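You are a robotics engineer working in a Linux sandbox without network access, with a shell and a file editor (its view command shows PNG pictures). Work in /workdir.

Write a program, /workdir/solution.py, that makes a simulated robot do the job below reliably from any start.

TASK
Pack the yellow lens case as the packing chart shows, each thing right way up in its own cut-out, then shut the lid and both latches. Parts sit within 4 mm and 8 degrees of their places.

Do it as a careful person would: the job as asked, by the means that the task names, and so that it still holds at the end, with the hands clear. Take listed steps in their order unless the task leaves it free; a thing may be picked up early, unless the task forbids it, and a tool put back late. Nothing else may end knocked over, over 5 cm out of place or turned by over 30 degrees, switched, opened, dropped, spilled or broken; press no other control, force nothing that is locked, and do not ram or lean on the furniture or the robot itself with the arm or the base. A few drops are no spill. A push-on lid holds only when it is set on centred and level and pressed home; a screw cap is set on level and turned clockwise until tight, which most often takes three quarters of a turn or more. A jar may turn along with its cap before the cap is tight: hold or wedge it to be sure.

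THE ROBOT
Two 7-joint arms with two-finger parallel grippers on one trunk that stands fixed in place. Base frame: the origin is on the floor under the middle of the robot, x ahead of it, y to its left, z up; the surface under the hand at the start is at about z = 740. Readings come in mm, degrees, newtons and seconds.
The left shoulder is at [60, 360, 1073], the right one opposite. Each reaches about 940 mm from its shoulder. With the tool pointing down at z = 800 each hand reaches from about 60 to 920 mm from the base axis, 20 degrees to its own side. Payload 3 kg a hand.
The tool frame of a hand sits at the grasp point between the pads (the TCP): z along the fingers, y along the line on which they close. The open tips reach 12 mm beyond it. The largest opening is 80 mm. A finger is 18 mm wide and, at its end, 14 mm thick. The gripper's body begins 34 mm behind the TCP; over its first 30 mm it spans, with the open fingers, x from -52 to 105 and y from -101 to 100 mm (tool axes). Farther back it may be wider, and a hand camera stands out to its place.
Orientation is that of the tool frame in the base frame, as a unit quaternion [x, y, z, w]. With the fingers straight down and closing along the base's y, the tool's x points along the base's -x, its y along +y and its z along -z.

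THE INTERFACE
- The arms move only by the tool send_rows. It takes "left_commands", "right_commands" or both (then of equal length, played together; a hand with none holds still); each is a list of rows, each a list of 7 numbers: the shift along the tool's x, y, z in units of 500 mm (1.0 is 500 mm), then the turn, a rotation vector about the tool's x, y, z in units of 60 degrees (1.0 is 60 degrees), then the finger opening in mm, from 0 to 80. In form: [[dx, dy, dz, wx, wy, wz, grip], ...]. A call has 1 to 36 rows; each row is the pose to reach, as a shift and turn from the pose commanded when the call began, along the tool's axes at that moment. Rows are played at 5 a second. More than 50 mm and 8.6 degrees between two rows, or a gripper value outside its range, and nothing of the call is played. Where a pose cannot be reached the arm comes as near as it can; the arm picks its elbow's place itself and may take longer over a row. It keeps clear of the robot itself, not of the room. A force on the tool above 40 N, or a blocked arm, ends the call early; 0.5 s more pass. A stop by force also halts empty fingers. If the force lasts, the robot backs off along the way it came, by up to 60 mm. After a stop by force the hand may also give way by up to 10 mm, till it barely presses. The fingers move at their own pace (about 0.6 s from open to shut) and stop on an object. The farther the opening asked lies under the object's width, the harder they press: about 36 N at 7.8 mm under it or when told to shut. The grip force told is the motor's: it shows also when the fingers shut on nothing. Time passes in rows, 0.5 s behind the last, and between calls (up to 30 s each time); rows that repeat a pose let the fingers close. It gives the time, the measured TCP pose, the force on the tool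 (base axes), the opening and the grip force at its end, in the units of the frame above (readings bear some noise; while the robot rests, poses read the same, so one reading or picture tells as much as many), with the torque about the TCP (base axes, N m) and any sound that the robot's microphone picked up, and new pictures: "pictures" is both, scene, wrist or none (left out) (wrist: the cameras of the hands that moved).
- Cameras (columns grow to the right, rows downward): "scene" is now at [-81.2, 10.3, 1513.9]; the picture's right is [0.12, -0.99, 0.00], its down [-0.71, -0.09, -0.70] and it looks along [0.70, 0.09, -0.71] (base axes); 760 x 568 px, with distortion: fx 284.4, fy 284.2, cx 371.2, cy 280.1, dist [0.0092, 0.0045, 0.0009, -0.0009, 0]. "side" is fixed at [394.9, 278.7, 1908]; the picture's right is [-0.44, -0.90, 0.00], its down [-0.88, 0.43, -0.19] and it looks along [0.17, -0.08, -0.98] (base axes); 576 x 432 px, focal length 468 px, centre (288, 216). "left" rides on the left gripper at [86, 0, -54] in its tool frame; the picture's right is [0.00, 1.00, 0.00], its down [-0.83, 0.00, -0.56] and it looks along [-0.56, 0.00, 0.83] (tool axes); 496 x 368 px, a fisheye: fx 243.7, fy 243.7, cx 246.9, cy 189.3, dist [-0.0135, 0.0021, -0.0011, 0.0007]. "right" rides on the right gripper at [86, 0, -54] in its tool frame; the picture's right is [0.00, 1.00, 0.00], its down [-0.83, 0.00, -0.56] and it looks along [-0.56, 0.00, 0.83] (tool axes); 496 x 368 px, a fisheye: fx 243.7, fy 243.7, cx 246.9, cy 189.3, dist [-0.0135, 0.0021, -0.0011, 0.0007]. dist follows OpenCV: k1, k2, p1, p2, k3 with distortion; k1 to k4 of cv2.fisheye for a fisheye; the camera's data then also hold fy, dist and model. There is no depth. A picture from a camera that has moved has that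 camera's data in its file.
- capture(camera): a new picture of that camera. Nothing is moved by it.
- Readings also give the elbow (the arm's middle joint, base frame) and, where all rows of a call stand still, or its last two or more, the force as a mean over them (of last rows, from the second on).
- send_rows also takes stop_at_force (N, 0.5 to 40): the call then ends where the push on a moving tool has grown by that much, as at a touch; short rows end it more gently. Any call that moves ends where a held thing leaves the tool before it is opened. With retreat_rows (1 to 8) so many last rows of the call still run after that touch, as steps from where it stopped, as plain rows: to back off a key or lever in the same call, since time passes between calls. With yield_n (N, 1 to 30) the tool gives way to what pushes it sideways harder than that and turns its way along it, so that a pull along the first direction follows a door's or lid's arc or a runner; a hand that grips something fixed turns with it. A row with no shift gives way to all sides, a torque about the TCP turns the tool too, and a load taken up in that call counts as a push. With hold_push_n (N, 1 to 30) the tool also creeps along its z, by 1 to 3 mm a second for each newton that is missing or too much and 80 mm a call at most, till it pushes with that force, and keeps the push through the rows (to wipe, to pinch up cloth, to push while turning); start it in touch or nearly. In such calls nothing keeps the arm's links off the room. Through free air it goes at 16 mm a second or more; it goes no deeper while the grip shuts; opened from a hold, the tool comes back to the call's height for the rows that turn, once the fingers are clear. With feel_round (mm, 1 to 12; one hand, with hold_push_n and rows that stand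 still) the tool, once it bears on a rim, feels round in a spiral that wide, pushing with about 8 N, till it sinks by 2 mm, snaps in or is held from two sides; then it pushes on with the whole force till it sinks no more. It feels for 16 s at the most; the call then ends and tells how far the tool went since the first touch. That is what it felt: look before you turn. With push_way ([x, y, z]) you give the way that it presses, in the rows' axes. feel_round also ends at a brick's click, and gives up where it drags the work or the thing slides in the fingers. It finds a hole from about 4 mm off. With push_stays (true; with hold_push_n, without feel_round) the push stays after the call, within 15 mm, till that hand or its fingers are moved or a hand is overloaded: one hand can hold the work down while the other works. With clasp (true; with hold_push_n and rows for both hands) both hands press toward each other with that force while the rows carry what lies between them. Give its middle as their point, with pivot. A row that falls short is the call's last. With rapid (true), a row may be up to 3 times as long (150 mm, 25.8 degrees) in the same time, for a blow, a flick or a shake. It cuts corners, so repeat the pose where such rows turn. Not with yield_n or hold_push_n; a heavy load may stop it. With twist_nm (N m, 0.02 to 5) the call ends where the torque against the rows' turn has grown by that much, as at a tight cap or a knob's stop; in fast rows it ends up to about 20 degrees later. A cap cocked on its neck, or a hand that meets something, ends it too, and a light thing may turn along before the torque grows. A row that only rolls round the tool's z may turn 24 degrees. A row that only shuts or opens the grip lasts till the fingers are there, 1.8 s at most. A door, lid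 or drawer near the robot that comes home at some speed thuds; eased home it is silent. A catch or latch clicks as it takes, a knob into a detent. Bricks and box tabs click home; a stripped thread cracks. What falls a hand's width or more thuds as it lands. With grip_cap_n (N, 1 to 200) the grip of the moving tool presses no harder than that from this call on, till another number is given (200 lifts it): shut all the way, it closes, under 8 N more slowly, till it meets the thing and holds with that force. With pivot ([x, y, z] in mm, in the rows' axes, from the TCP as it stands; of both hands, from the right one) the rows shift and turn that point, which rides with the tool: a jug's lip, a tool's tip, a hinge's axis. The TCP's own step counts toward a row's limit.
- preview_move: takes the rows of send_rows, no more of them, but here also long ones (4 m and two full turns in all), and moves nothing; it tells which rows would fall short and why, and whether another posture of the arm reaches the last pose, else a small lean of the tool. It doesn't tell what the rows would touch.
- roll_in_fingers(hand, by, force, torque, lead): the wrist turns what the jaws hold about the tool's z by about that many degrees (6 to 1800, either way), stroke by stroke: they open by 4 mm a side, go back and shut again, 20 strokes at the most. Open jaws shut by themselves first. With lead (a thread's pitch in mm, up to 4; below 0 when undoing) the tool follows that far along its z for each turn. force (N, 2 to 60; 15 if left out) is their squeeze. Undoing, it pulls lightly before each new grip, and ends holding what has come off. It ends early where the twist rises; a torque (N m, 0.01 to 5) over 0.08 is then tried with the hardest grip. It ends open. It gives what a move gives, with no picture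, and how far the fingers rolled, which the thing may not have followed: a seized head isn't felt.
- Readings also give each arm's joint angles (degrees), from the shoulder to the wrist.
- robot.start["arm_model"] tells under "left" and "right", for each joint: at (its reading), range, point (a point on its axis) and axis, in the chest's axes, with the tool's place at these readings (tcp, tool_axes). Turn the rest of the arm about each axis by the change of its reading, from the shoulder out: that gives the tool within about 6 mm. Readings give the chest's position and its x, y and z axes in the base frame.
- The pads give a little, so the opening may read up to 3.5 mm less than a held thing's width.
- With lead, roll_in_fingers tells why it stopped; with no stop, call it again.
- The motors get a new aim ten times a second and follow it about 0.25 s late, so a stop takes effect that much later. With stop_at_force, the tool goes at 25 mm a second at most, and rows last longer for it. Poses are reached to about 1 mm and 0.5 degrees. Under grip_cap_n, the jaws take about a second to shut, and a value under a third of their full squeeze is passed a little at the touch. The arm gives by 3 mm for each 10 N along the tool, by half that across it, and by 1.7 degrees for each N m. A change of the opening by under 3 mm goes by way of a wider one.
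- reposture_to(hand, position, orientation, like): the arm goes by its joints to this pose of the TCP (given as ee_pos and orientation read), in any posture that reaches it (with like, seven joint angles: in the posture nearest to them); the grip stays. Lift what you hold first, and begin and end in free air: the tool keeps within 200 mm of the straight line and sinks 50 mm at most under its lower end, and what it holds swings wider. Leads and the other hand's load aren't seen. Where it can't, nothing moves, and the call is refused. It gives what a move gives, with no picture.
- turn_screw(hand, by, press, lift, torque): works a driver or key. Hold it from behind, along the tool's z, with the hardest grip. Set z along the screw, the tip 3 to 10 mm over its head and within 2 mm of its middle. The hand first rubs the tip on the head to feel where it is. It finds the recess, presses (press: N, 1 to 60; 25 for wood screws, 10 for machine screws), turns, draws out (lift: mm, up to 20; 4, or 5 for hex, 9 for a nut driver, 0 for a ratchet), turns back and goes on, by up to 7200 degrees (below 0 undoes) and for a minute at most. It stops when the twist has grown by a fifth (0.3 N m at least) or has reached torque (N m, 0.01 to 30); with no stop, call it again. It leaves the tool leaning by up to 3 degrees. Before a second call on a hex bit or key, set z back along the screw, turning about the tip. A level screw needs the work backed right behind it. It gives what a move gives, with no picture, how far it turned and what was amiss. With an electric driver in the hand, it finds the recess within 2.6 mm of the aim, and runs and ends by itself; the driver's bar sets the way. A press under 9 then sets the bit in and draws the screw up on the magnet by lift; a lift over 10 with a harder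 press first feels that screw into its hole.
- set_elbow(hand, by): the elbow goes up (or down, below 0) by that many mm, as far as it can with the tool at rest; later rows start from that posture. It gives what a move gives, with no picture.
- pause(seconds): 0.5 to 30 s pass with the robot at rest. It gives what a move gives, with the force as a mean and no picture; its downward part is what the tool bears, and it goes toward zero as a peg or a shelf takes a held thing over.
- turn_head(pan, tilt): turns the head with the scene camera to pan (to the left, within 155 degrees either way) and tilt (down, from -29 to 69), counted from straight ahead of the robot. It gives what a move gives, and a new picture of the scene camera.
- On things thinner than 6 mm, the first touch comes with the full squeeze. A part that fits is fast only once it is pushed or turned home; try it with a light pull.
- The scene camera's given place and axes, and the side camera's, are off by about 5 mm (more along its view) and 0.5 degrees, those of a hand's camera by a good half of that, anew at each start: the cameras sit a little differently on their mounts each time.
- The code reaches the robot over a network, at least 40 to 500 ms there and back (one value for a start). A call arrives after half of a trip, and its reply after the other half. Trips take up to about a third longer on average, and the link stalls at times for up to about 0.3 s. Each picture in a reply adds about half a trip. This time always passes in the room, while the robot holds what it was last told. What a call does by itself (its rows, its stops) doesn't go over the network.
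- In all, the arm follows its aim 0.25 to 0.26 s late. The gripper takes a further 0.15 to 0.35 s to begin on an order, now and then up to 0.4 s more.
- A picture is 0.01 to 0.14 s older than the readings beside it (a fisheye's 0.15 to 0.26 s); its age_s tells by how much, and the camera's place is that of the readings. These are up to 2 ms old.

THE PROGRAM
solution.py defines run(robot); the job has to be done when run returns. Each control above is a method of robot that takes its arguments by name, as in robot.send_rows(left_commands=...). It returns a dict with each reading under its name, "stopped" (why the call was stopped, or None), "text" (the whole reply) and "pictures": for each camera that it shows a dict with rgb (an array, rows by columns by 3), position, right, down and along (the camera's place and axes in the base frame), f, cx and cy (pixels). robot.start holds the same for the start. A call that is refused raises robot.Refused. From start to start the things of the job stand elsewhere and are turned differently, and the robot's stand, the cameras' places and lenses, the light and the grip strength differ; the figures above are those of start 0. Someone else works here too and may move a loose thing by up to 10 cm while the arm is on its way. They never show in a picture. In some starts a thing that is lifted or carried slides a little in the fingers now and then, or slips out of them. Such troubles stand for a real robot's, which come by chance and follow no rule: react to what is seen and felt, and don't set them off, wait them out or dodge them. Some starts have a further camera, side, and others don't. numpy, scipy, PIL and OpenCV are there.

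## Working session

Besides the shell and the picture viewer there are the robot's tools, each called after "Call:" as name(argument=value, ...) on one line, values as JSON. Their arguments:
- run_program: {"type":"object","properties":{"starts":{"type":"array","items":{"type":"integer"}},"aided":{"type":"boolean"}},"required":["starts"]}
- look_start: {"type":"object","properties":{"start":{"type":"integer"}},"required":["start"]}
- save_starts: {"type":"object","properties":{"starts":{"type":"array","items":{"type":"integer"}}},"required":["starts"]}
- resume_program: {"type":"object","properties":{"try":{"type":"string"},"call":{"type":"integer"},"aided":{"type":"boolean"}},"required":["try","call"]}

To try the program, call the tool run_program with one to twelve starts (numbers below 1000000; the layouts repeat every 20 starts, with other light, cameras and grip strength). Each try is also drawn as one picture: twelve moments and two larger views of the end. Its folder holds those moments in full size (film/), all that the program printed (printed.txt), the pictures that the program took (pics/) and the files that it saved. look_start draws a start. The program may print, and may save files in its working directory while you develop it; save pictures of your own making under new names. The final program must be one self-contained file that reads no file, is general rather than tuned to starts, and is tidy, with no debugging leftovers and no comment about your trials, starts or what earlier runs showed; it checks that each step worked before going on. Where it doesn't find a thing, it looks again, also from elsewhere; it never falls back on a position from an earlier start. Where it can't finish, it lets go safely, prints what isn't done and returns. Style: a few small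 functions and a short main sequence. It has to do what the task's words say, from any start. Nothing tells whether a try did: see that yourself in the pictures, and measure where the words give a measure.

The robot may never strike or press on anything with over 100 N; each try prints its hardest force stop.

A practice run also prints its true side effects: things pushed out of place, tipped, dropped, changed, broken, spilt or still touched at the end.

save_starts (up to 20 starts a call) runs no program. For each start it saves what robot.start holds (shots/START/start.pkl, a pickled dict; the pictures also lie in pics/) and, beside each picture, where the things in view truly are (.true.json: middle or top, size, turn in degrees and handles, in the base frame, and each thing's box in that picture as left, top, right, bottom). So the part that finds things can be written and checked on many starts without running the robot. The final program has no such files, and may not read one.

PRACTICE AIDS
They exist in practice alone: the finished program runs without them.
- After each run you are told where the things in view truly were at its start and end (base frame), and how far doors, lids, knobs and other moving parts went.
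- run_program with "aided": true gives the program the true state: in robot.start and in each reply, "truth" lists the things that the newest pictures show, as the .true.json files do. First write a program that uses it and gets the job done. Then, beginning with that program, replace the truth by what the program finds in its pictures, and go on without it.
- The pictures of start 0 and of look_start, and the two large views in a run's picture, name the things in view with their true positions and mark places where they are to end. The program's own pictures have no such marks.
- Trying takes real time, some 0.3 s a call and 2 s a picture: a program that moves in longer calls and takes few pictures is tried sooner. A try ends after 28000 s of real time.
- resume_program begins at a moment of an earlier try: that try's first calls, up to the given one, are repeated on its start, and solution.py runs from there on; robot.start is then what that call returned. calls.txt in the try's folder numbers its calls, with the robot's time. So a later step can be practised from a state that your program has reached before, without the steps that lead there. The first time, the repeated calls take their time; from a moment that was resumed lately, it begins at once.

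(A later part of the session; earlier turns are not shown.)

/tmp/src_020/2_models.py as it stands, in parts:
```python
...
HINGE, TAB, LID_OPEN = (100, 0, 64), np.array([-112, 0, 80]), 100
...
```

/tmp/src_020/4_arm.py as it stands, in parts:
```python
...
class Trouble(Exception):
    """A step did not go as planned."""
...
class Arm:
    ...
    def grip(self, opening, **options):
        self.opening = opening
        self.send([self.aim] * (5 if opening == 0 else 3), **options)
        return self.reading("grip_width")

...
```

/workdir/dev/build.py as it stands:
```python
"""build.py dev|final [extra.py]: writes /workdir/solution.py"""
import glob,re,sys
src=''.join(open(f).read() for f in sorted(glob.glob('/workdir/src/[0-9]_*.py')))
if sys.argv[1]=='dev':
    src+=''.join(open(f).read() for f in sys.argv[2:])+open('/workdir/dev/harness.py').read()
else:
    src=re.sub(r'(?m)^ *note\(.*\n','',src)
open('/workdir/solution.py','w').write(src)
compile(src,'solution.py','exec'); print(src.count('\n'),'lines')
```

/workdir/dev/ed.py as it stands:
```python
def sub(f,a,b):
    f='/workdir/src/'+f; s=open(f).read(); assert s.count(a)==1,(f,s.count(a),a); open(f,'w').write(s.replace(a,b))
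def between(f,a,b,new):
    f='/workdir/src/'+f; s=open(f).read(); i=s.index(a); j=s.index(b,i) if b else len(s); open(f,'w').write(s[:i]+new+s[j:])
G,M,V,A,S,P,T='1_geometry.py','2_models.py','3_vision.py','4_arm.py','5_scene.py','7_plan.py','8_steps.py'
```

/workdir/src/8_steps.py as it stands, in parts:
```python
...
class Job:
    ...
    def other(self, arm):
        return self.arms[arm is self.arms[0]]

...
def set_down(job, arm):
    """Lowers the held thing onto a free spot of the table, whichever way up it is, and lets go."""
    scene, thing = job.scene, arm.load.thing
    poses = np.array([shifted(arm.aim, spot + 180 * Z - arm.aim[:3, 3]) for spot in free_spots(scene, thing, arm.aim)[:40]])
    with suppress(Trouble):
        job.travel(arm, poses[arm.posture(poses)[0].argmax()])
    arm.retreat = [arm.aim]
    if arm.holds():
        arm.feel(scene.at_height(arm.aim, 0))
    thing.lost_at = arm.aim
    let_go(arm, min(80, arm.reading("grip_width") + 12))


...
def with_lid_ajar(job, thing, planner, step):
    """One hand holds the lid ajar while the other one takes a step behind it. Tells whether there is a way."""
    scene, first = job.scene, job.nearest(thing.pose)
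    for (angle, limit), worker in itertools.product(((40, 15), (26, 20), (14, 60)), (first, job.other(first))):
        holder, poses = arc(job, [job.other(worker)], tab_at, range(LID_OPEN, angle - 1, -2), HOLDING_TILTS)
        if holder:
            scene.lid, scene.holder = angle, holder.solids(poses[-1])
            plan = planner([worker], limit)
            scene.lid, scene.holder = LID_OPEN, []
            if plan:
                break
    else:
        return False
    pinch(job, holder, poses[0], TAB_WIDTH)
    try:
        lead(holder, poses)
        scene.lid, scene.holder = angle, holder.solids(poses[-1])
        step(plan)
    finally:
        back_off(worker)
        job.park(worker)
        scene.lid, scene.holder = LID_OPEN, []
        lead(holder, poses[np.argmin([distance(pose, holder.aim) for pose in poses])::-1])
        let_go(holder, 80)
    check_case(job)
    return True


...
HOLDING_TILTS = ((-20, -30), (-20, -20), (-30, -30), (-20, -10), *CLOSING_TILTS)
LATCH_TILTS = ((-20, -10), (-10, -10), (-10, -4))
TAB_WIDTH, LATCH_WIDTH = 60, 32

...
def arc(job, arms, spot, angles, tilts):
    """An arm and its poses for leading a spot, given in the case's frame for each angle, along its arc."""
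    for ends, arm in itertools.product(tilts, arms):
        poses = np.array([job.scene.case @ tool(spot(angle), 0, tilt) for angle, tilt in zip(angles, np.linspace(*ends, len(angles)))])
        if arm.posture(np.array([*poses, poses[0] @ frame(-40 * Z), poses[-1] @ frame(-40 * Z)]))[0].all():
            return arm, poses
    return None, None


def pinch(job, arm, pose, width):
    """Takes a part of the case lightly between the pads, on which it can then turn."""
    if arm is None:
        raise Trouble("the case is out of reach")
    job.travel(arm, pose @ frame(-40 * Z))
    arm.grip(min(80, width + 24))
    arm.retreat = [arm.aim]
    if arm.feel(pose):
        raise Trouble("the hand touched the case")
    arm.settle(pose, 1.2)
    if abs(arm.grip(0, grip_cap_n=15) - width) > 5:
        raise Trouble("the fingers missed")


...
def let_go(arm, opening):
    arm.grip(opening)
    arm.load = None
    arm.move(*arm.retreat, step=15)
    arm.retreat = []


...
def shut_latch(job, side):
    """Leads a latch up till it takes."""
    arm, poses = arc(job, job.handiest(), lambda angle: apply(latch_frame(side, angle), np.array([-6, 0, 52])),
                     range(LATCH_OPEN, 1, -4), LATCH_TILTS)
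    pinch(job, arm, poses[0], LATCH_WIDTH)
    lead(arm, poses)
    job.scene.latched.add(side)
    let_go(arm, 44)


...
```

```bash
cd /workdir; python3 - <<'E'
exec(open('/workdir/dev/ed.py').read())
sub(T,'TAB_WIDTH, LATCH_WIDTH = 60, 32','TAB_WIDTH, LATCH_WIDTH = 60, 36')
sub(T,'arm.grip(min(80, width + 24))','arm.grip(width + 20)')
sub(T,'let_go(arm, 44)','let_go(arm, LATCH_WIDTH + 10)')
sub(T,'''    if arm is None:
        raise Trouble("the case is out of reach")
''','')
sub(T,'''            return arm, poses
    return None, None
''','''            return arm, poses
    raise Trouble("the case is out of reach")
''')
sub(T,'''        holder, poses = arc(job, [job.other(worker)], tab_at, range(LID_OPEN, angle - 1, -2), HOLDING_TILTS)
        if holder:
''','''        with suppress(Trouble):
            holder, poses = arc(job, [job.other(worker)], tab_at, range(LID_OPEN, angle - 1, -2), HOLDING_TILTS)
''')
E
ls dev; cat dev/drop.py
```

```text
ba.npy
ba.py
base.py
build.py
calls.py
cam.py
cmp.py
drop.py
e1.py
e2.py
e3.py
e4.py
ed.py
ev.sh
harness.py
lib.py
lifts.py
m6.npy
mont.py
n.sh
restore.py
state.py
sum.py
track.py
x1.py
x2.py
x3.py
xlib.py


# ---- practice: let go of some things on the way, to exercise the recovery
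_put, _DROP = put, {}
_WEIGHTS = [2, 2, 2, 2, 7, 1.5, 1.5, .7, .7, 4]
_COUNT = 3
def put(job, arm, way, places):
    scene = job.scene
    if not _DROP:
        rng = _DROP['rng'] = np.random.default_rng(int(job.robot.start['pictures']['scene']['rgb'].sum()))
        _DROP['todo'] = set(rng.choice(10, _COUNT, replace=False, p=np.array(_WEIGHTS) / sum(_WEIGHTS)).tolist())
    rng, k = _DROP['rng'], scene.things.index(arm.load.thing)
    if k in _DROP['todo']:
        _DROP['todo'].discard(k)
        if not scene.holder:
            job.park(job.other(arm))
        path = arm.line([arm.aim, *route(scene, arm, way.keys[-1], scene.obstacles())], 10)
        at = path[int(np.clip(rng.uniform(-.15, 1.1), 0, .999) * len(path))]
        poses = np.array([shifted(at, (*rng.normal(0, 12, 2), rng.uniform(0, 25) + (k == 4) * 20)) @ frame(turn=(rng.normal(0, 8) + (k == 4) * 45 * rng.choice([-1, 1]), rng.normal(0, 20), 0)) for _ in range(40)] + [at])
        sol = scene.obstacles()
        ok = arm.posture(poses)[0] & (sol.gaps(*arm.balls(poses, 80)).min(0) > 10) & (sol.gaps(apply(poses, arm.load.points())).min(0) > 10)
        ok[-1] = True
        job.travel(arm, poses[ok.argmax()])
        note('DROP', arm.load.thing.name, (arm.aim - scene.case)[:3, 3])
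        arm.grip(min(80, arm.load.width + 8)); arm.grip(0)
        raise Trouble('practice drop ' + str(k))
    return _put(job, arm, way, places)
```

```bash
cd /workdir; sed -i 's/^_WEIGHTS = .*/_WEIGHTS = [2, 4, 3, 3, 5, 2, 2, 1, 1, 4]/' dev/drop.py; python3 dev/build.py dev dev/drop.py; cp -r src /tmp/src_021
```

```text
1850 lines
```

Call:
run_program(starts=[107,108,109,110,111,112,113,114,115,116,117,118], aided=true)

```text
start 107: the program ran to its end; ended at 2335 s after 1106 calls; force stops 0; side effects: wide lens on the floor; card wallet on the floor; picture: runs/021_start107/film.png
truly, at the start (base frame, mm): wide lens middle [826.0, -238.0, 770.0], turned 12.0 degrees; portrait lens middle [724.0, 450.0, 778.0], turned -154.0 degrees; fisheye lens middle [707.0, 318.0, 765.0], turned -105.0 degrees; air blower middle [600.0, -274.0, 783.0], turned 143.0 degrees; flash unit middle [519.0, -205.0, 777.0], turned 17.0 degrees; orange battery middle [669.0, -301.0, 767.0], turned 65.0 degrees; orange battery middle [533.0, 223.0, 767.0], turned 165.0 degrees; filter wallet middle [556.0, 337.0, 769.0], turned -177.0 degrees; card holder middle [521.0, -467.0, 763.0], turned 45.0 degrees; lens brush middle [527.0, 420.0, 751.0], turned -91.0 degrees; left lens case latch middle [531.0, 83.0, 776.0], turned to 70.0 degrees (shut 0.0, open 70.0); right lens case latch middle [531.0, -87.0, 776.0], turned to 70.0 degrees (shut 0.0, open 70.0); lens case lid middle [813.0, -2.0, 898.0], turned to 100.0 degrees (shut 0.0, open 100.0); yellow lens case middle [657.0, -2.0, 772.0], turned -90.0 degrees
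truly, at the end (base frame, mm): wide lens middle [542.0, 307.0, 28.0], turned 5.0 degrees; portrait lens middle [708.0, 16.0, 794.0], turned -146.0 degrees; fisheye lens middle [708.0, -51.0, 801.0], turned -81.0 degrees; air blower middle [710.0, -107.0, 793.0], turned 145.0 degrees; flash unit middle [623.0, 89.0, 795.0], turned 90.0 degrees; orange battery middle [643.0, -10.0, 799.0], turned 90.0 degrees; orange battery middle [643.0, 33.0, 799.0], turned -90.0 degrees; filter wallet middle [649.0, -83.0, 797.0], turned 90.0 degrees; card holder middle [471.0, -1085.0, 7.0], turned -76.0 degrees; lens brush middle [593.0, 4.0, 801.0], turned -90.0 degrees
truly, parts that move: left lens case latch turns from 0 (shut) to 70 (open) degrees: 70 at the start, 70 to 70 on the way, 70 at the end; right lens case latch turns from 0 (shut) to 70 (open) degrees: 70 at the start, 62.9 to 70 on the way, 63 at the end; lens case lid turns from 0 (shut) to 100 (open) degrees: 100 at the start, 100 to 100 on the way, 100 at the end
Not done: packing the wide lens; packing the card holder; shutting the lid and the latches.

start 108: the program ran to its end; ended at 1531 s after 731 calls; force stops 0; side effects: none; picture: runs/021_start108/film.png
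truly, at the start (base frame, mm): wide lens middle [783.0, -193.0, 770.0], turned -98.0 degrees; portrait lens middle [593.0, 335.0, 778.0], turned 35.0 degrees; fisheye lens middle [625.0, 227.0, 765.0], turned -65.0 degrees; air blower middle [471.0, -369.0, 783.0], turned -17.0 degrees; flash unit middle [527.0, -198.0, 777.0], turned 30.0 degrees; orange battery middle [634.0, -320.0, 767.0], turned -121.0 degrees; orange battery middle [720.0, 454.0, 767.0], turned -102.0 degrees; filter wallet middle [454.0, 166.0, 769.0], turned -134.0 degrees; card holder middle [902.0, -257.0, 763.0], turned 135.0 degrees; lens brush middle [497.0, 327.0, 751.0], turned 46.0 degrees; right lens case latch middle [481.0, -87.0, 776.0], turned to 70.0 degrees (shut 0.0, open 70.0); lens case lid middle [763.0, -2.0, 898.0], turned to 100.0 degrees (shut 0.0, open 100.0); yellow lens case middle [607.0, -2.0, 772.0], turned -90.0 degrees; left lens case latch middle [481.0, 83.0, 776.0], turned to 70.0 degrees (shut 0.0, open 70.0); packing chart middle [900.0, 351.0, 873.0], turned -97.0 degrees
truly, at the end (base frame, mm): wide lens middle [658.0, 92.0, 800.0], turned -146.0 degrees; portrait lens middle [657.0, 16.0, 794.0], turned -47.0 degrees; fisheye lens middle [657.0, -49.0, 801.0], turned -47.0 degrees; air blower middle [656.0, -107.0, 793.0], turned 0.0 degrees; flash unit middle [572.0, 91.0, 795.0], turned -91.0 degrees; orange battery middle [592.0, -8.0, 799.0], turned 90.0 degrees; orange battery middle [592.0, 34.0, 799.0], turned -90.0 degrees; filter wallet middle [598.0, -80.0, 797.0], turned -91.0 degrees; card holder middle [548.0, -86.0, 801.0], turned -91.0 degrees; lens brush middle [542.0, 6.0, 801.0], turned -90.0 degrees; left lens case latch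 middle [505.0, 85.0, 800.0], turned to 0.0 degrees (shut 0.0, open 70.0); right lens case latch middle [504.0, -85.0, 800.0], turned to 0.1 degrees (shut 0.0, open 70.0)
truly, parts that move: right lens case latch turns from 0 (shut) to 70 (open) degrees: 70 at the start, 0.1 to 70 on the way, 0.1 at the end; lens case lid turns from 0 (shut) to 100 (open) degrees: 100 at the start, -0 to 100 on the way, -0 at the end; left lens case latch turns from 0 (shut) to 70 (open) degrees: 70 at the start, -0 to 70 on the way, 0 at the end
The case is packed, and its lid and both latches are shut.

start 109: the program ran to its end; ended at 1663 s after 797 calls; force stops 0; side effects: none; picture: runs/021_start109/film.png
truly, at the start (base frame, mm): wide lens middle [700.0, -287.0, 770.0], turned 175.0 degrees; portrait lens middle [727.0, 426.0, 778.0], turned 109.0 degrees; fisheye lens middle [755.0, 252.0, 765.0], turned -126.0 degrees; air blower middle [794.0, -394.0, 783.0], turned 80.0 degrees; flash unit middle [609.0, -346.0, 777.0], turned -168.0 degrees; orange battery middle [599.0, -260.0, 767.0], turned 80.0 degrees; orange battery middle [587.0, 339.0, 767.0], turned 147.0 degrees; filter wallet middle [648.0, 471.0, 769.0], turned 95.0 degrees; card holder middle [538.0, -239.0, 763.0], turned 73.0 degrees; lens brush middle [599.0, 287.0, 751.0], turned 6.0 degrees; left lens case latch middle [531.0, 133.0, 776.0], turned to 70.0 degrees (shut 0.0, open 70.0); lens case lid middle [813.0, 48.0, 898.0], turned to 100.0 degrees (shut 0.0, open 100.0); yellow lens case middle [657.0, 48.0, 772.0], turned -90.0 degrees; right lens case latch middle [531.0, -37.0, 776.0], turned to 70.0 degrees (shut 0.0, open 70.0); packing chart middle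 [967.0, 403.0, 873.0], turned -83.0 degrees
truly, at the end (base frame, mm): wide lens middle [706.0, 141.0, 800.0], turned -165.0 degrees; portrait lens middle [705.0, 65.0, 794.0], turned 125.0 degrees; fisheye lens middle [706.0, -1.0, 801.0], turned 113.0 degrees; air blower middle [704.0, -57.0, 793.0], turned 89.0 degrees; flash unit middle [619.0, 141.0, 795.0], turned -90.0 degrees; orange battery middle [640.0, 41.0, 799.0], turned 89.0 degrees; filter wallet middle [644.0, -31.0, 797.0], turned 90.0 degrees; card holder middle [598.0, -38.0, 801.0], turned 89.0 degrees; left lens case latch middle [554.0, 135.0, 800.0], turned to 0.0 degrees (shut 0.0, open 70.0)
truly, parts that move: left lens case latch turns from 0 (shut) to 70 (open) degrees: 70 at the start, 0 to 70 on the way, 0 at the end; lens case lid turns from 0 (shut) to 100 (open) degrees: 100 at the start, -0 to 100 on the way, -0 at the end; right lens case latch turns from 0 (shut) to 70 (open) degrees: 70 at the start, 0 to 70 on the way, 0 at the end
The case is packed, and its lid and both latches are shut.

start 110: the program ran to its end; ended at 1792 s after 980 calls; force stops 1, the hardest at 40 N; side effects: none; picture: runs/021_start110/film.png
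truly, at the start (base frame, mm): wide lens middle [862.0, -145.0, 770.0], turned -1.0 degrees; portrait lens middle [762.0, 397.0, 778.0], turned 106.0 degrees; fisheye lens middle [628.0, 373.0, 765.0], turned -41.0 degrees; air blower middle [641.0, -283.0, 783.0], turned 151.0 degrees; flash unit middle [838.0, -302.0, 777.0], turned 39.0 degrees; orange battery middle [621.0, -170.0, 767.0], turned -77.0 degrees; orange battery middle [609.0, 519.0, 767.0], turned -34.0 degrees; filter wallet middle [776.0, 295.0, 769.0], turned -21.0 degrees; card holder middle [511.0, -63.0, 763.0], turned -87.0 degrees; lens brush middle [763.0, 566.0, 751.0], turned -171.0 degrees; left lens case latch middle [531.0, 183.0, 776.0], turned to 70.0 degrees (shut 0.0, open 70.0); lens case lid middle [813.0, 98.0, 898.0], turned to 100.0 degrees (shut 0.0, open 100.0); yellow lens case middle [657.0, 98.0, 772.0], turned -90.0 degrees; right lens case latch middle [531.0, 13.0, 776.0], turned to 70.0 degrees (shut 0.0, open 70.0)
truly, at the end (base frame, mm): wide lens middle [949.0, -222.0, 770.0], turned 1.0 degrees; portrait lens middle [709.0, 115.0, 794.0], turned 164.0 degrees; fisheye lens middle [710.0, 50.0, 801.0], turned 9.0 degrees; air blower middle [709.0, -8.0, 793.0], turned 159.0 degrees; flash unit middle [624.0, 189.0, 795.0], turned 90.0 degrees; orange battery middle [642.0, 132.0, 799.0], turned -90.0 degrees; orange battery middle [644.0, 90.0, 799.0], turned -90.0 degrees; filter wallet middle [649.0, 18.0, 797.0], turned -90.0 degrees; card holder middle [601.0, 12.0, 801.0], turned -90.0 degrees; lens brush middle [593.0, 104.0, 801.0], turned 90.0 degrees
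truly, parts that move: left lens case latch turns from 0 (shut) to 70 (open) degrees: 70 at the start, 70 to 70 on the way, 70 at the end; lens case lid turns from 0 (shut) to 100 (open) degrees: 100 at the start, 100 to 100 on the way, 100 at the end; right lens case latch turns from 0 (shut) to 70 (open) degrees: 70 at the start, 70 to 70 on the way, 70 at the end
Not done: packing the wide lens; shutting the lid and the latches.

start 111: the program ran to its end; ended at 2246 s after 812 calls; force stops 0; side effects: mini flash on the floor; picture: runs/021_start111/film.png
truly, at the start (base frame, mm): wide lens middle [539.0, -355.0, 770.0], turned -82.0 degrees; portrait lens middle [655.0, 237.0, 778.0], turned -26.0 degrees; fisheye lens middle [578.0, 238.0, 765.0], turned -162.0 degrees; air blower middle [643.0, -350.0, 783.0], turned 178.0 degrees; flash unit middle [434.0, -426.0, 777.0], turned 7.0 degrees; orange battery middle [528.0, -264.0, 767.0], turned 95.0 degrees; orange battery middle [772.0, 415.0, 767.0], turned 97.0 degrees; filter wallet middle [594.0, 398.0, 769.0], turned -53.0 degrees; card holder middle [436.0, -275.0, 763.0], turned 40.0 degrees; lens brush middle [474.0, 195.0, 751.0], turned -135.0 degrees; left lens case latch middle [431.0, 33.0, 776.0], turned to 70.0 degrees (shut 0.0, open 70.0); lens case lid middle [713.0, -52.0, 898.0], turned to 100.0 degrees (shut 0.0, open 100.0); right lens case latch middle [431.0, -137.0, 776.0], turned to 70.0 degrees (shut 0.0, open 70.0); yellow lens case middle [557.0, -52.0, 772.0], turned -90.0 degrees
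truly, at the end (base frame, mm): wide lens middle [609.0, 43.0, 800.0], turned -83.0 degrees; portrait lens middle [609.0, -34.0, 794.0], turned 12.0 degrees; fisheye lens middle [609.0, -101.0, 801.0], turned -28.0 degrees; air blower middle [610.0, -157.0, 793.0], turned -173.0 degrees; flash unit middle [474.0, -431.0, 17.0], turned -106.0 degrees; orange battery middle [544.0, -59.0, 799.0], turned 91.0 degrees; orange battery middle [543.0, -18.0, 799.0], turned 90.0 degrees; filter wallet middle [548.0, -132.0, 797.0], turned -90.0 degrees; card holder middle [501.0, -139.0, 801.0], turned -89.0 degrees; lens brush middle [492.0, -47.0, 801.0], turned 90.0 degrees; right lens case latch middle [431.0, -137.0, 776.0], turned to 70.0 degrees (shut 0.0, open 70.0); left lens case latch middle [432.0, 33.0, 776.0], turned to 70.0 degrees (shut 0.0, open 70.0)
truly, parts that move: left lens case latch turns from 0 (shut) to 70 (open) degrees: 70 at the start, 70 to 70 on the way, 70 at the end; lens case lid turns from 0 (shut) to 100 (open) degrees: 100 at the start, 100 to 100 on the way, 100 at the end; right lens case latch turns from 0 (shut) to 70 (open) degrees: 70 at the start, 70 to 70 on the way, 70 at the end
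Not done: packing the flash unit; shutting the lid and the latches.

start 112: the program ran to its end; ended at 1088 s after 550 calls; force stops 0; side effects: none; picture: runs/021_start112/film.png
truly, at the start (base frame, mm): wide lens middle [552.0, -169.0, 770.0], turned 163.0 degrees; portrait lens middle [583.0, 376.0, 778.0], turned -148.0 degrees; fisheye lens middle [364.0, 298.0, 765.0], turned 91.0 degrees; air blower middle [491.0, -301.0, 783.0], turned 164.0 degrees; flash unit middle [300.0, 76.0, 777.0], turned 55.0 degrees; orange battery middle [305.0, -26.0, 767.0], turned -17.0 degrees; orange battery middle [603.0, 506.0, 767.0], turned -69.0 degrees; filter wallet middle [332.0, 358.0, 769.0], turned -155.0 degrees; card holder middle [467.0, -99.0, 763.0], turned 0.0 degrees; lens brush middle [410.0, 465.0, 751.0], turned -149.0 degrees; packing chart middle [755.0, 390.0, 873.0], turned -89.0 degrees; lens case lid middle [613.0, 98.0, 898.0], turned to 100.0 degrees (shut 0.0, open 100.0); right lens case latch middle [331.0, 13.0, 776.0], turned to 70.0 degrees (shut 0.0, open 70.0); yellow lens case middle [457.0, 98.0, 772.0], turned -90.0 degrees; left lens case latch middle [331.0, 183.0, 776.0], turned to 70.0 degrees (shut 0.0, open 70.0)
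truly, at the end (base frame, mm): wide lens middle [507.0, 192.0, 800.0], turned 139.0 degrees; portrait lens middle [507.0, 116.0, 794.0], turned -131.0 degrees; fisheye lens middle [506.0, 50.0, 801.0], turned 2.0 degrees; air blower middle [507.0, -7.0, 793.0], turned 162.0 degrees; flash unit middle [422.0, 191.0, 795.0], turned 90.0 degrees; orange battery middle [442.0, 90.0, 799.0], turned -90.0 degrees; orange battery middle [442.0, 132.0, 799.0], turned -90.0 degrees; filter wallet middle [448.0, 19.0, 797.0], turned 90.0 degrees; card holder middle [399.0, 13.0, 801.0], turned 89.0 degrees; lens brush middle [391.0, 105.0, 801.0], turned 90.0 degrees; packing chart middle [755.0, 390.0, 873.0], turned -89.0 degrees; left lens case latch middle [355.0, 184.0, 800.0], turned to 0.0 degrees (shut 0.0, open 70.0); right lens case latch middle [354.0, 14.0, 800.0], turned to 0.0 degrees (shut 0.0, open 70.0)
truly, parts that move: lens case lid turns from 0 (shut) to 100 (open) degrees: 100 at the start, -0 to 100 on the way, -0 at the end; right lens case latch turns from 0 (shut) to 70 (open) degrees: 70 at the start, 0 to 70 on the way, 0 at the end; left lens case latch turns from 0 (shut) to 70 (open) degrees: 70 at the start, 0 to 70 on the way, 0 at the end
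The case is packed, and its lid and both latches are shut.

start 113: the program ran to its end; ended at 1351 s after 587 calls; force stops 0; side effects: none; picture: runs/021_start113/film.png
truly, at the start (base frame, mm): wide lens middle [775.0, -65.0, 770.0], turned -152.0 degrees; portrait lens middle [660.0, 426.0, 778.0], turned -4.0 degrees; fisheye lens middle [493.0, 262.0, 765.0], turned -38.0 degrees; air blower middle [490.0, -312.0, 783.0], turned -84.0 degrees; flash unit middle [598.0, -254.0, 777.0], turned -9.0 degrees; orange battery middle [578.0, -359.0, 767.0], turned -97.0 degrees; orange battery middle [534.0, 334.0, 767.0], turned -44.0 degrees; filter wallet middle [608.0, 351.0, 769.0], turned -30.0 degrees; card holder middle [741.0, -185.0, 763.0], turned 143.0 degrees; lens brush middle [426.0, 269.0, 751.0], turned 105.0 degrees; lens case lid middle [763.0, 48.0, 898.0], turned to 100.0 degrees (shut 0.0, open 100.0); left lens case latch middle [481.0, 133.0, 776.0], turned to 70.0 degrees (shut 0.0, open 70.0); yellow lens case middle [607.0, 48.0, 772.0], turned -90.0 degrees; packing chart middle [836.0, 321.0, 873.0], turned -91.0 degrees; right lens case latch middle [481.0, -37.0, 776.0], turned to 70.0 degrees (shut 0.0, open 70.0)
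truly, at the end (base frame, mm): portrait lens middle [658.0, 66.0, 794.0], turned 2.0 degrees; fisheye lens middle [657.0, 0.0, 801.0], turned -24.0 degrees; air blower middle [657.0, -56.0, 793.0], turned -85.0 degrees; flash unit middle [571.0, 140.0, 795.0], turned -90.0 degrees; orange battery middle [592.0, 41.0, 799.0], turned -90.0 degrees; filter wallet middle [597.0, -32.0, 797.0], turned 90.0 degrees; card holder middle [549.0, -37.0, 801.0], turned -90.0 degrees; lens brush middle [542.0, 55.0, 801.0], turned 90.0 degrees; left lens case latch middle [505.0, 133.0, 800.0], turned to 0.0 degrees (shut 0.0, open 70.0); right lens case latch middle [505.0, -37.0, 800.0], turned to 0.0 degrees (shut 0.0, open 70.0)
truly, parts that move: lens case lid turns from 0 (shut) to 100 (open) degrees: 100 at the start, -0 to 100 on the way, -0 at the end; left lens case latch turns from 0 (shut) to 70 (open) degrees: 70 at the start, 0 to 70 on the way, 0 at the end; right lens case latch turns from 0 (shut) to 70 (open) degrees: 70 at the start, -0 to 70 on the way, 0 at the end
The case is packed, and its lid and both latches are shut.

start 114: the program ran to its end; ended at 1618 s after 739 calls; force stops 0; side effects: none; picture: runs/021_start114/film.png
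truly, at the start (base frame, mm): wide lens middle [614.0, -135.0, 770.0], turned -143.0 degrees; portrait lens middle [495.0, 363.0, 778.0], turned 2.0 degrees; fisheye lens middle [346.0, 315.0, 765.0], turned 94.0 degrees; air blower middle [429.0, -268.0, 783.0], turned -28.0 degrees; flash unit middle [519.0, -271.0, 777.0], turned 66.0 degrees; orange battery middle [455.0, -178.0, 767.0], turned 63.0 degrees; orange battery middle [556.0, 414.0, 767.0], turned 171.0 degrees; filter wallet middle [381.0, 457.0, 769.0], turned 171.0 degrees; card holder middle [379.0, -180.0, 763.0], turned 58.0 degrees; lens brush middle [301.0, 480.0, 751.0], turned 72.0 degrees; lens case lid middle [613.0, 48.0, 898.0], turned to 100.0 degrees (shut 0.0, open 100.0); yellow lens case middle [457.0, 48.0, 772.0], turned -90.0 degrees; right lens case latch middle [331.0, -37.0, 776.0], turned to 70.0 degrees (shut 0.0, open 70.0); packing chart middle [730.0, 390.0, 873.0], turned -85.0 degrees; left lens case latch middle [331.0, 133.0, 776.0], turned to 70.0 degrees (shut 0.0, open 70.0)
truly, at the end (base frame, mm): wide lens middle [507.0, 140.0, 800.0], turned 52.0 degrees; fisheye lens middle [507.0, 0.0, 801.0], turned -42.0 degrees; air blower middle [508.0, -59.0, 793.0], turned 38.0 degrees; orange battery middle [442.0, 81.0, 799.0], turned 91.0 degrees; filter wallet middle [448.0, -33.0, 797.0], turned 90.0 degrees; card holder middle [399.0, -40.0, 801.0], turned 90.0 degrees; lens brush middle [392.0, 53.0, 801.0], turned -89.0 degrees; packing chart middle [730.0, 390.0, 873.0], turned -85.0 degrees; right lens case latch middle [356.0, -39.0, 800.0], turned to 0.0 degrees (shut 0.0, open 70.0); left lens case latch middle [355.0, 131.0, 800.0], turned to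 0.0 degrees (shut 0.0, open 70.0)
truly, parts that move: lens case lid turns from 0 (shut) to 100 (open) degrees: 100 at the start, -0 to 100 on the way, -0 at the end; right lens case latch turns from 0 (shut) to 70 (open) degrees: 70 at the start, -0 to 70 on the way, 0 at the end; left lens case latch turns from 0 (shut) to 70 (open) degrees: 70 at the start, -0 to 70 on the way, 0 at the end
The case is packed, and its lid and both latches are shut.

start 115: the program ran to its end; ended at 1031 s after 539 calls; force stops 0; side effects: none; picture: runs/021_start115/film.png
truly, at the start (base frame, mm): wide lens middle [792.0, -199.0, 770.0], turned 85.0 degrees; portrait lens middle [667.0, 443.0, 778.0], turned -46.0 degrees; fisheye lens middle [501.0, 212.0, 765.0], turned 6.0 degrees; air blower middle [792.0, -375.0, 783.0], turned -94.0 degrees; flash unit middle [539.0, -304.0, 777.0], turned -98.0 degrees; orange battery middle [689.0, -232.0, 767.0], turned -27.0 degrees; orange battery middle [579.0, 140.0, 767.0], turned 52.0 degrees; filter wallet middle [775.0, 384.0, 769.0], turned 63.0 degrees; card holder middle [493.0, -236.0, 763.0], turned -7.0 degrees; lens brush middle [582.0, 289.0, 751.0], turned -27.0 degrees; right lens case latch middle [481.0, -137.0, 776.0], turned to 70.0 degrees (shut 0.0, open 70.0); left lens case latch middle [481.0, 33.0, 776.0], turned to 70.0 degrees (shut 0.0, open 70.0); lens case lid middle [763.0, -52.0, 898.0], turned to 100.0 degrees (shut 0.0, open 100.0); yellow lens case middle [607.0, -52.0, 772.0], turned -90.0 degrees
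truly, at the end (base frame, mm): wide lens middle [658.0, 42.0, 800.0], turned -151.0 degrees; portrait lens middle [657.0, -34.0, 794.0], turned -10.0 degrees; fisheye lens middle [657.0, -101.0, 801.0], turned 30.0 degrees; air blower middle [657.0, -158.0, 793.0], turned -79.0 degrees; flash unit middle [571.0, 41.0, 795.0], turned 90.0 degrees; orange battery middle [591.0, -17.0, 799.0], turned -90.0 degrees; orange battery middle [591.0, -60.0, 799.0], turned 90.0 degrees; filter wallet middle [597.0, -131.0, 797.0], turned -90.0 degrees; card holder middle [550.0, -138.0, 801.0], turned 90.0 degrees; lens brush middle [542.0, -45.0, 801.0], turned -90.0 degrees; left lens case latch middle [505.0, 34.0, 800.0], turned to 0.0 degrees (shut 0.0, open 70.0); right lens case latch middle [504.0, -136.0, 800.0], turned to 0.0 degrees (shut 0.0, open 70.0)
truly, parts that move: right lens case latch turns from 0 (shut) to 70 (open) degrees: 70 at the start, 0 to 70 on the way, 0 at the end; left lens case latch turns from 0 (shut) to 70 (open) degrees: 70 at the start, 0 to 70 on the way, 0 at the end; lens case lid turns from 0 (shut) to 100 (open) degrees: 100 at the start, -0 to 100 on the way, -0 at the end
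The case is packed, and its lid and both latches are shut.

start 116: the program ran to its end; ended at 1056 s after 484 calls; force stops 0; side effects: none; picture: runs/021_start116/film.png
truly, at the start (base frame, mm): wide lens middle [616.0, -156.0, 770.0], turned -31.0 degrees; portrait lens middle [558.0, 492.0, 778.0], turned -2.0 degrees; fisheye lens middle [612.0, 406.0, 765.0], turned -176.0 degrees; air blower middle [517.0, -272.0, 783.0], turned -92.0 degrees; flash unit middle [357.0, -131.0, 777.0], turned 35.0 degrees; orange battery middle [499.0, -350.0, 767.0], turned -142.0 degrees; orange battery middle [535.0, 296.0, 767.0], turned 20.0 degrees; filter wallet middle [600.0, 326.0, 769.0], turned 112.0 degrees; card holder middle [399.0, -209.0, 763.0], turned -139.0 degrees; lens brush middle [384.0, 318.0, 751.0], turned -103.0 degrees; left lens case latch middle [381.0, 133.0, 776.0], turned to 70.0 degrees (shut 0.0, open 70.0); lens case lid middle [663.0, 48.0, 898.0], turned to 100.0 degrees (shut 0.0, open 100.0); yellow lens case middle [507.0, 48.0, 772.0], turned -90.0 degrees; right lens case latch middle [381.0, -37.0, 776.0], turned to 70.0 degrees (shut 0.0, open 70.0)
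truly, at the end (base frame, mm): wide lens middle [557.0, 142.0, 800.0], turned -65.0 degrees; portrait lens middle [556.0, 67.0, 794.0], turned -113.0 degrees; fisheye lens middle [556.0, 1.0, 801.0], turned -136.0 degrees; air blower middle [557.0, -57.0, 793.0], turned -103.0 degrees; flash unit middle [470.0, 141.0, 795.0], turned 90.0 degrees; orange battery middle [491.0, 41.0, 799.0], turned -90.0 degrees; orange battery middle [491.0, 83.0, 799.0], turned 90.0 degrees; filter wallet middle [496.0, -31.0, 797.0], turned 90.0 degrees; card holder middle [448.0, -37.0, 801.0], turned -90.0 degrees; lens brush middle [441.0, 55.0, 801.0], turned 90.0 degrees; left lens case latch middle [404.0, 133.0, 800.0], turned to 0.0 degrees (shut 0.0, open 70.0); right lens case latch middle [404.0, -37.0, 800.0], turned to 0.1 degrees (shut 0.0, open 70.0)
truly, parts that move: left lens case latch turns from 0 (shut) to 70 (open) degrees: 70 at the start, 0 to 70 on the way, 0 at the end; lens case lid turns from 0 (shut) to 100 (open) degrees: 100 at the start, -0 to 100 on the way, -0 at the end; right lens case latch turns from 0 (shut) to 70 (open) degrees: 70 at the start, 0.1 to 70 on the way, 0.1 at the end
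The case is packed, and its lid and both latches are shut.

start 117: the program ran to its end; ended at 1014 s after 548 calls; force stops 0; side effects: none; picture: runs/021_start117/film.png
truly, at the start (base frame, mm): wide lens middle [445.0, -134.0, 770.0], turned 120.0 degrees; portrait lens middle [452.0, 384.0, 778.0], turned -61.0 degrees; fisheye lens middle [425.0, 287.0, 765.0], turned -100.0 degrees; air blower middle [406.0, -267.0, 783.0], turned -85.0 degrees; flash unit middle [347.0, -154.0, 777.0], turned 73.0 degrees; orange battery middle [524.0, -367.0, 767.0], turned 124.0 degrees; orange battery middle [628.0, 300.0, 767.0], turned -27.0 degrees; filter wallet middle [621.0, 219.0, 769.0], turned 88.0 degrees; card holder middle [292.0, -9.0, 763.0], turned -67.0 degrees; lens brush middle [361.0, 527.0, 751.0], turned -164.0 degrees; lens case lid middle [613.0, 98.0, 898.0], turned to 100.0 degrees (shut 0.0, open 100.0); left lens case latch middle [331.0, 183.0, 776.0], turned to 70.0 degrees (shut 0.0, open 70.0); yellow lens case middle [457.0, 98.0, 772.0], turned -90.0 degrees; right lens case latch middle [331.0, 13.0, 776.0], turned to 70.0 degrees (shut 0.0, open 70.0); packing chart middle [813.0, 384.0, 873.0], turned -94.0 degrees
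truly, at the end (base frame, mm): wide lens middle [509.0, 192.0, 800.0], turned 79.0 degrees; portrait lens middle [509.0, 115.0, 794.0], turned -27.0 degrees; fisheye lens middle [509.0, 49.0, 801.0], turned -44.0 degrees; air blower middle [509.0, -9.0, 793.0], turned 138.0 degrees; flash unit middle [423.0, 189.0, 795.0], turned 90.0 degrees; orange battery middle [444.0, 90.0, 799.0], turned 90.0 degrees; card holder middle [402.0, 11.0, 801.0], turned -90.0 degrees; lens brush middle [393.0, 104.0, 801.0], turned -90.0 degrees; right lens case latch middle [356.0, 12.0, 800.0], turned to 0.0 degrees (shut 0.0, open 70.0); left lens case latch middle [357.0, 182.0, 800.0], turned to 0.0 degrees (shut 0.0, open 70.0)
truly, parts that move: lens case lid turns from 0 (shut) to 100 (open) degrees: 100 at the start, -0 to 100 on the way, -0 at the end; left lens case latch turns from 0 (shut) to 70 (open) degrees: 70 at the start, -0 to 70 on the way, 0 at the end; right lens case latch turns from 0 (shut) to 70 (open) degrees: 70 at the start, -0 to 70 on the way, 0 at the end
The case is packed, and its lid and both latches are shut.

start 118: the program ran to its end; ended at 2367 s after 948 calls; force stops 0; side effects: none; picture: runs/021_start118/film.png
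truly, at the start (base frame, mm): wide lens middle [758.0, -102.0, 770.0], turned 104.0 degrees; portrait lens middle [638.0, 490.0, 778.0], turned 109.0 degrees; fisheye lens middle [489.0, 364.0, 765.0], turned -145.0 degrees; air blower middle [621.0, -330.0, 783.0], turned -54.0 degrees; flash unit middle [678.0, -44.0, 777.0], turned -174.0 degrees; orange battery middle [417.0, -256.0, 767.0], turned 46.0 degrees; orange battery middle [508.0, 551.0, 767.0], turned 49.0 degrees; filter wallet middle [750.0, 314.0, 769.0], turned 141.0 degrees; card holder middle [461.0, -135.0, 763.0], turned 18.0 degrees; lens brush middle [496.0, 502.0, 751.0], turned 7.0 degrees; left lens case latch middle [431.0, 233.0, 776.0], turned to 70.0 degrees (shut 0.0, open 70.0); right lens case latch middle [431.0, 63.0, 776.0], turned to 70.0 degrees (shut 0.0, open 70.0); yellow lens case middle [557.0, 148.0, 772.0], turned -90.0 degrees; lens case lid middle [713.0, 148.0, 898.0], turned to 100.0 degrees (shut 0.0, open 100.0)
truly, at the end (base frame, mm): wide lens middle [609.0, 242.0, 800.0], turned 99.0 degrees; portrait lens middle [609.0, 165.0, 794.0], turned 112.0 degrees; fisheye lens middle [609.0, 99.0, 801.0], turned -122.0 degrees; air blower middle [609.0, 44.0, 793.0], turned -52.0 degrees; flash unit middle [522.0, 240.0, 795.0], turned -90.0 degrees; orange battery middle [80.0, -151.0, 65.0], turned -75.0 degrees; orange battery middle [544.0, 139.0, 799.0], turned 90.0 degrees; filter wallet middle [548.0, 68.0, 797.0], turned 90.0 degrees; card holder middle [502.0, 62.0, 801.0], turned 90.0 degrees; lens brush middle [493.0, 154.0, 801.0], turned -90.0 degrees; right lens case latch middle [431.0, 63.0, 776.0], turned to 70.0 degrees (shut 0.0, open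 70.0); left lens case latch middle [431.0, 233.0, 776.0], turned to 70.0 degrees (shut 0.0, open 70.0)
truly, parts that move: left lens case latch turns from 0 (shut) to 70 (open) degrees: 70 at the start, 70 to 70 on the way, 70 at the end; right lens case latch turns from 0 (shut) to 70 (open) degrees: 70 at the start, 70 to 70 on the way, 70 at the end; lens case lid turns from 0 (shut) to 100 (open) degrees: 100 at the start, 12.3 to 100 on the way, 100 at the end
Not done: packing the battery; shutting the lid and the latches.
```

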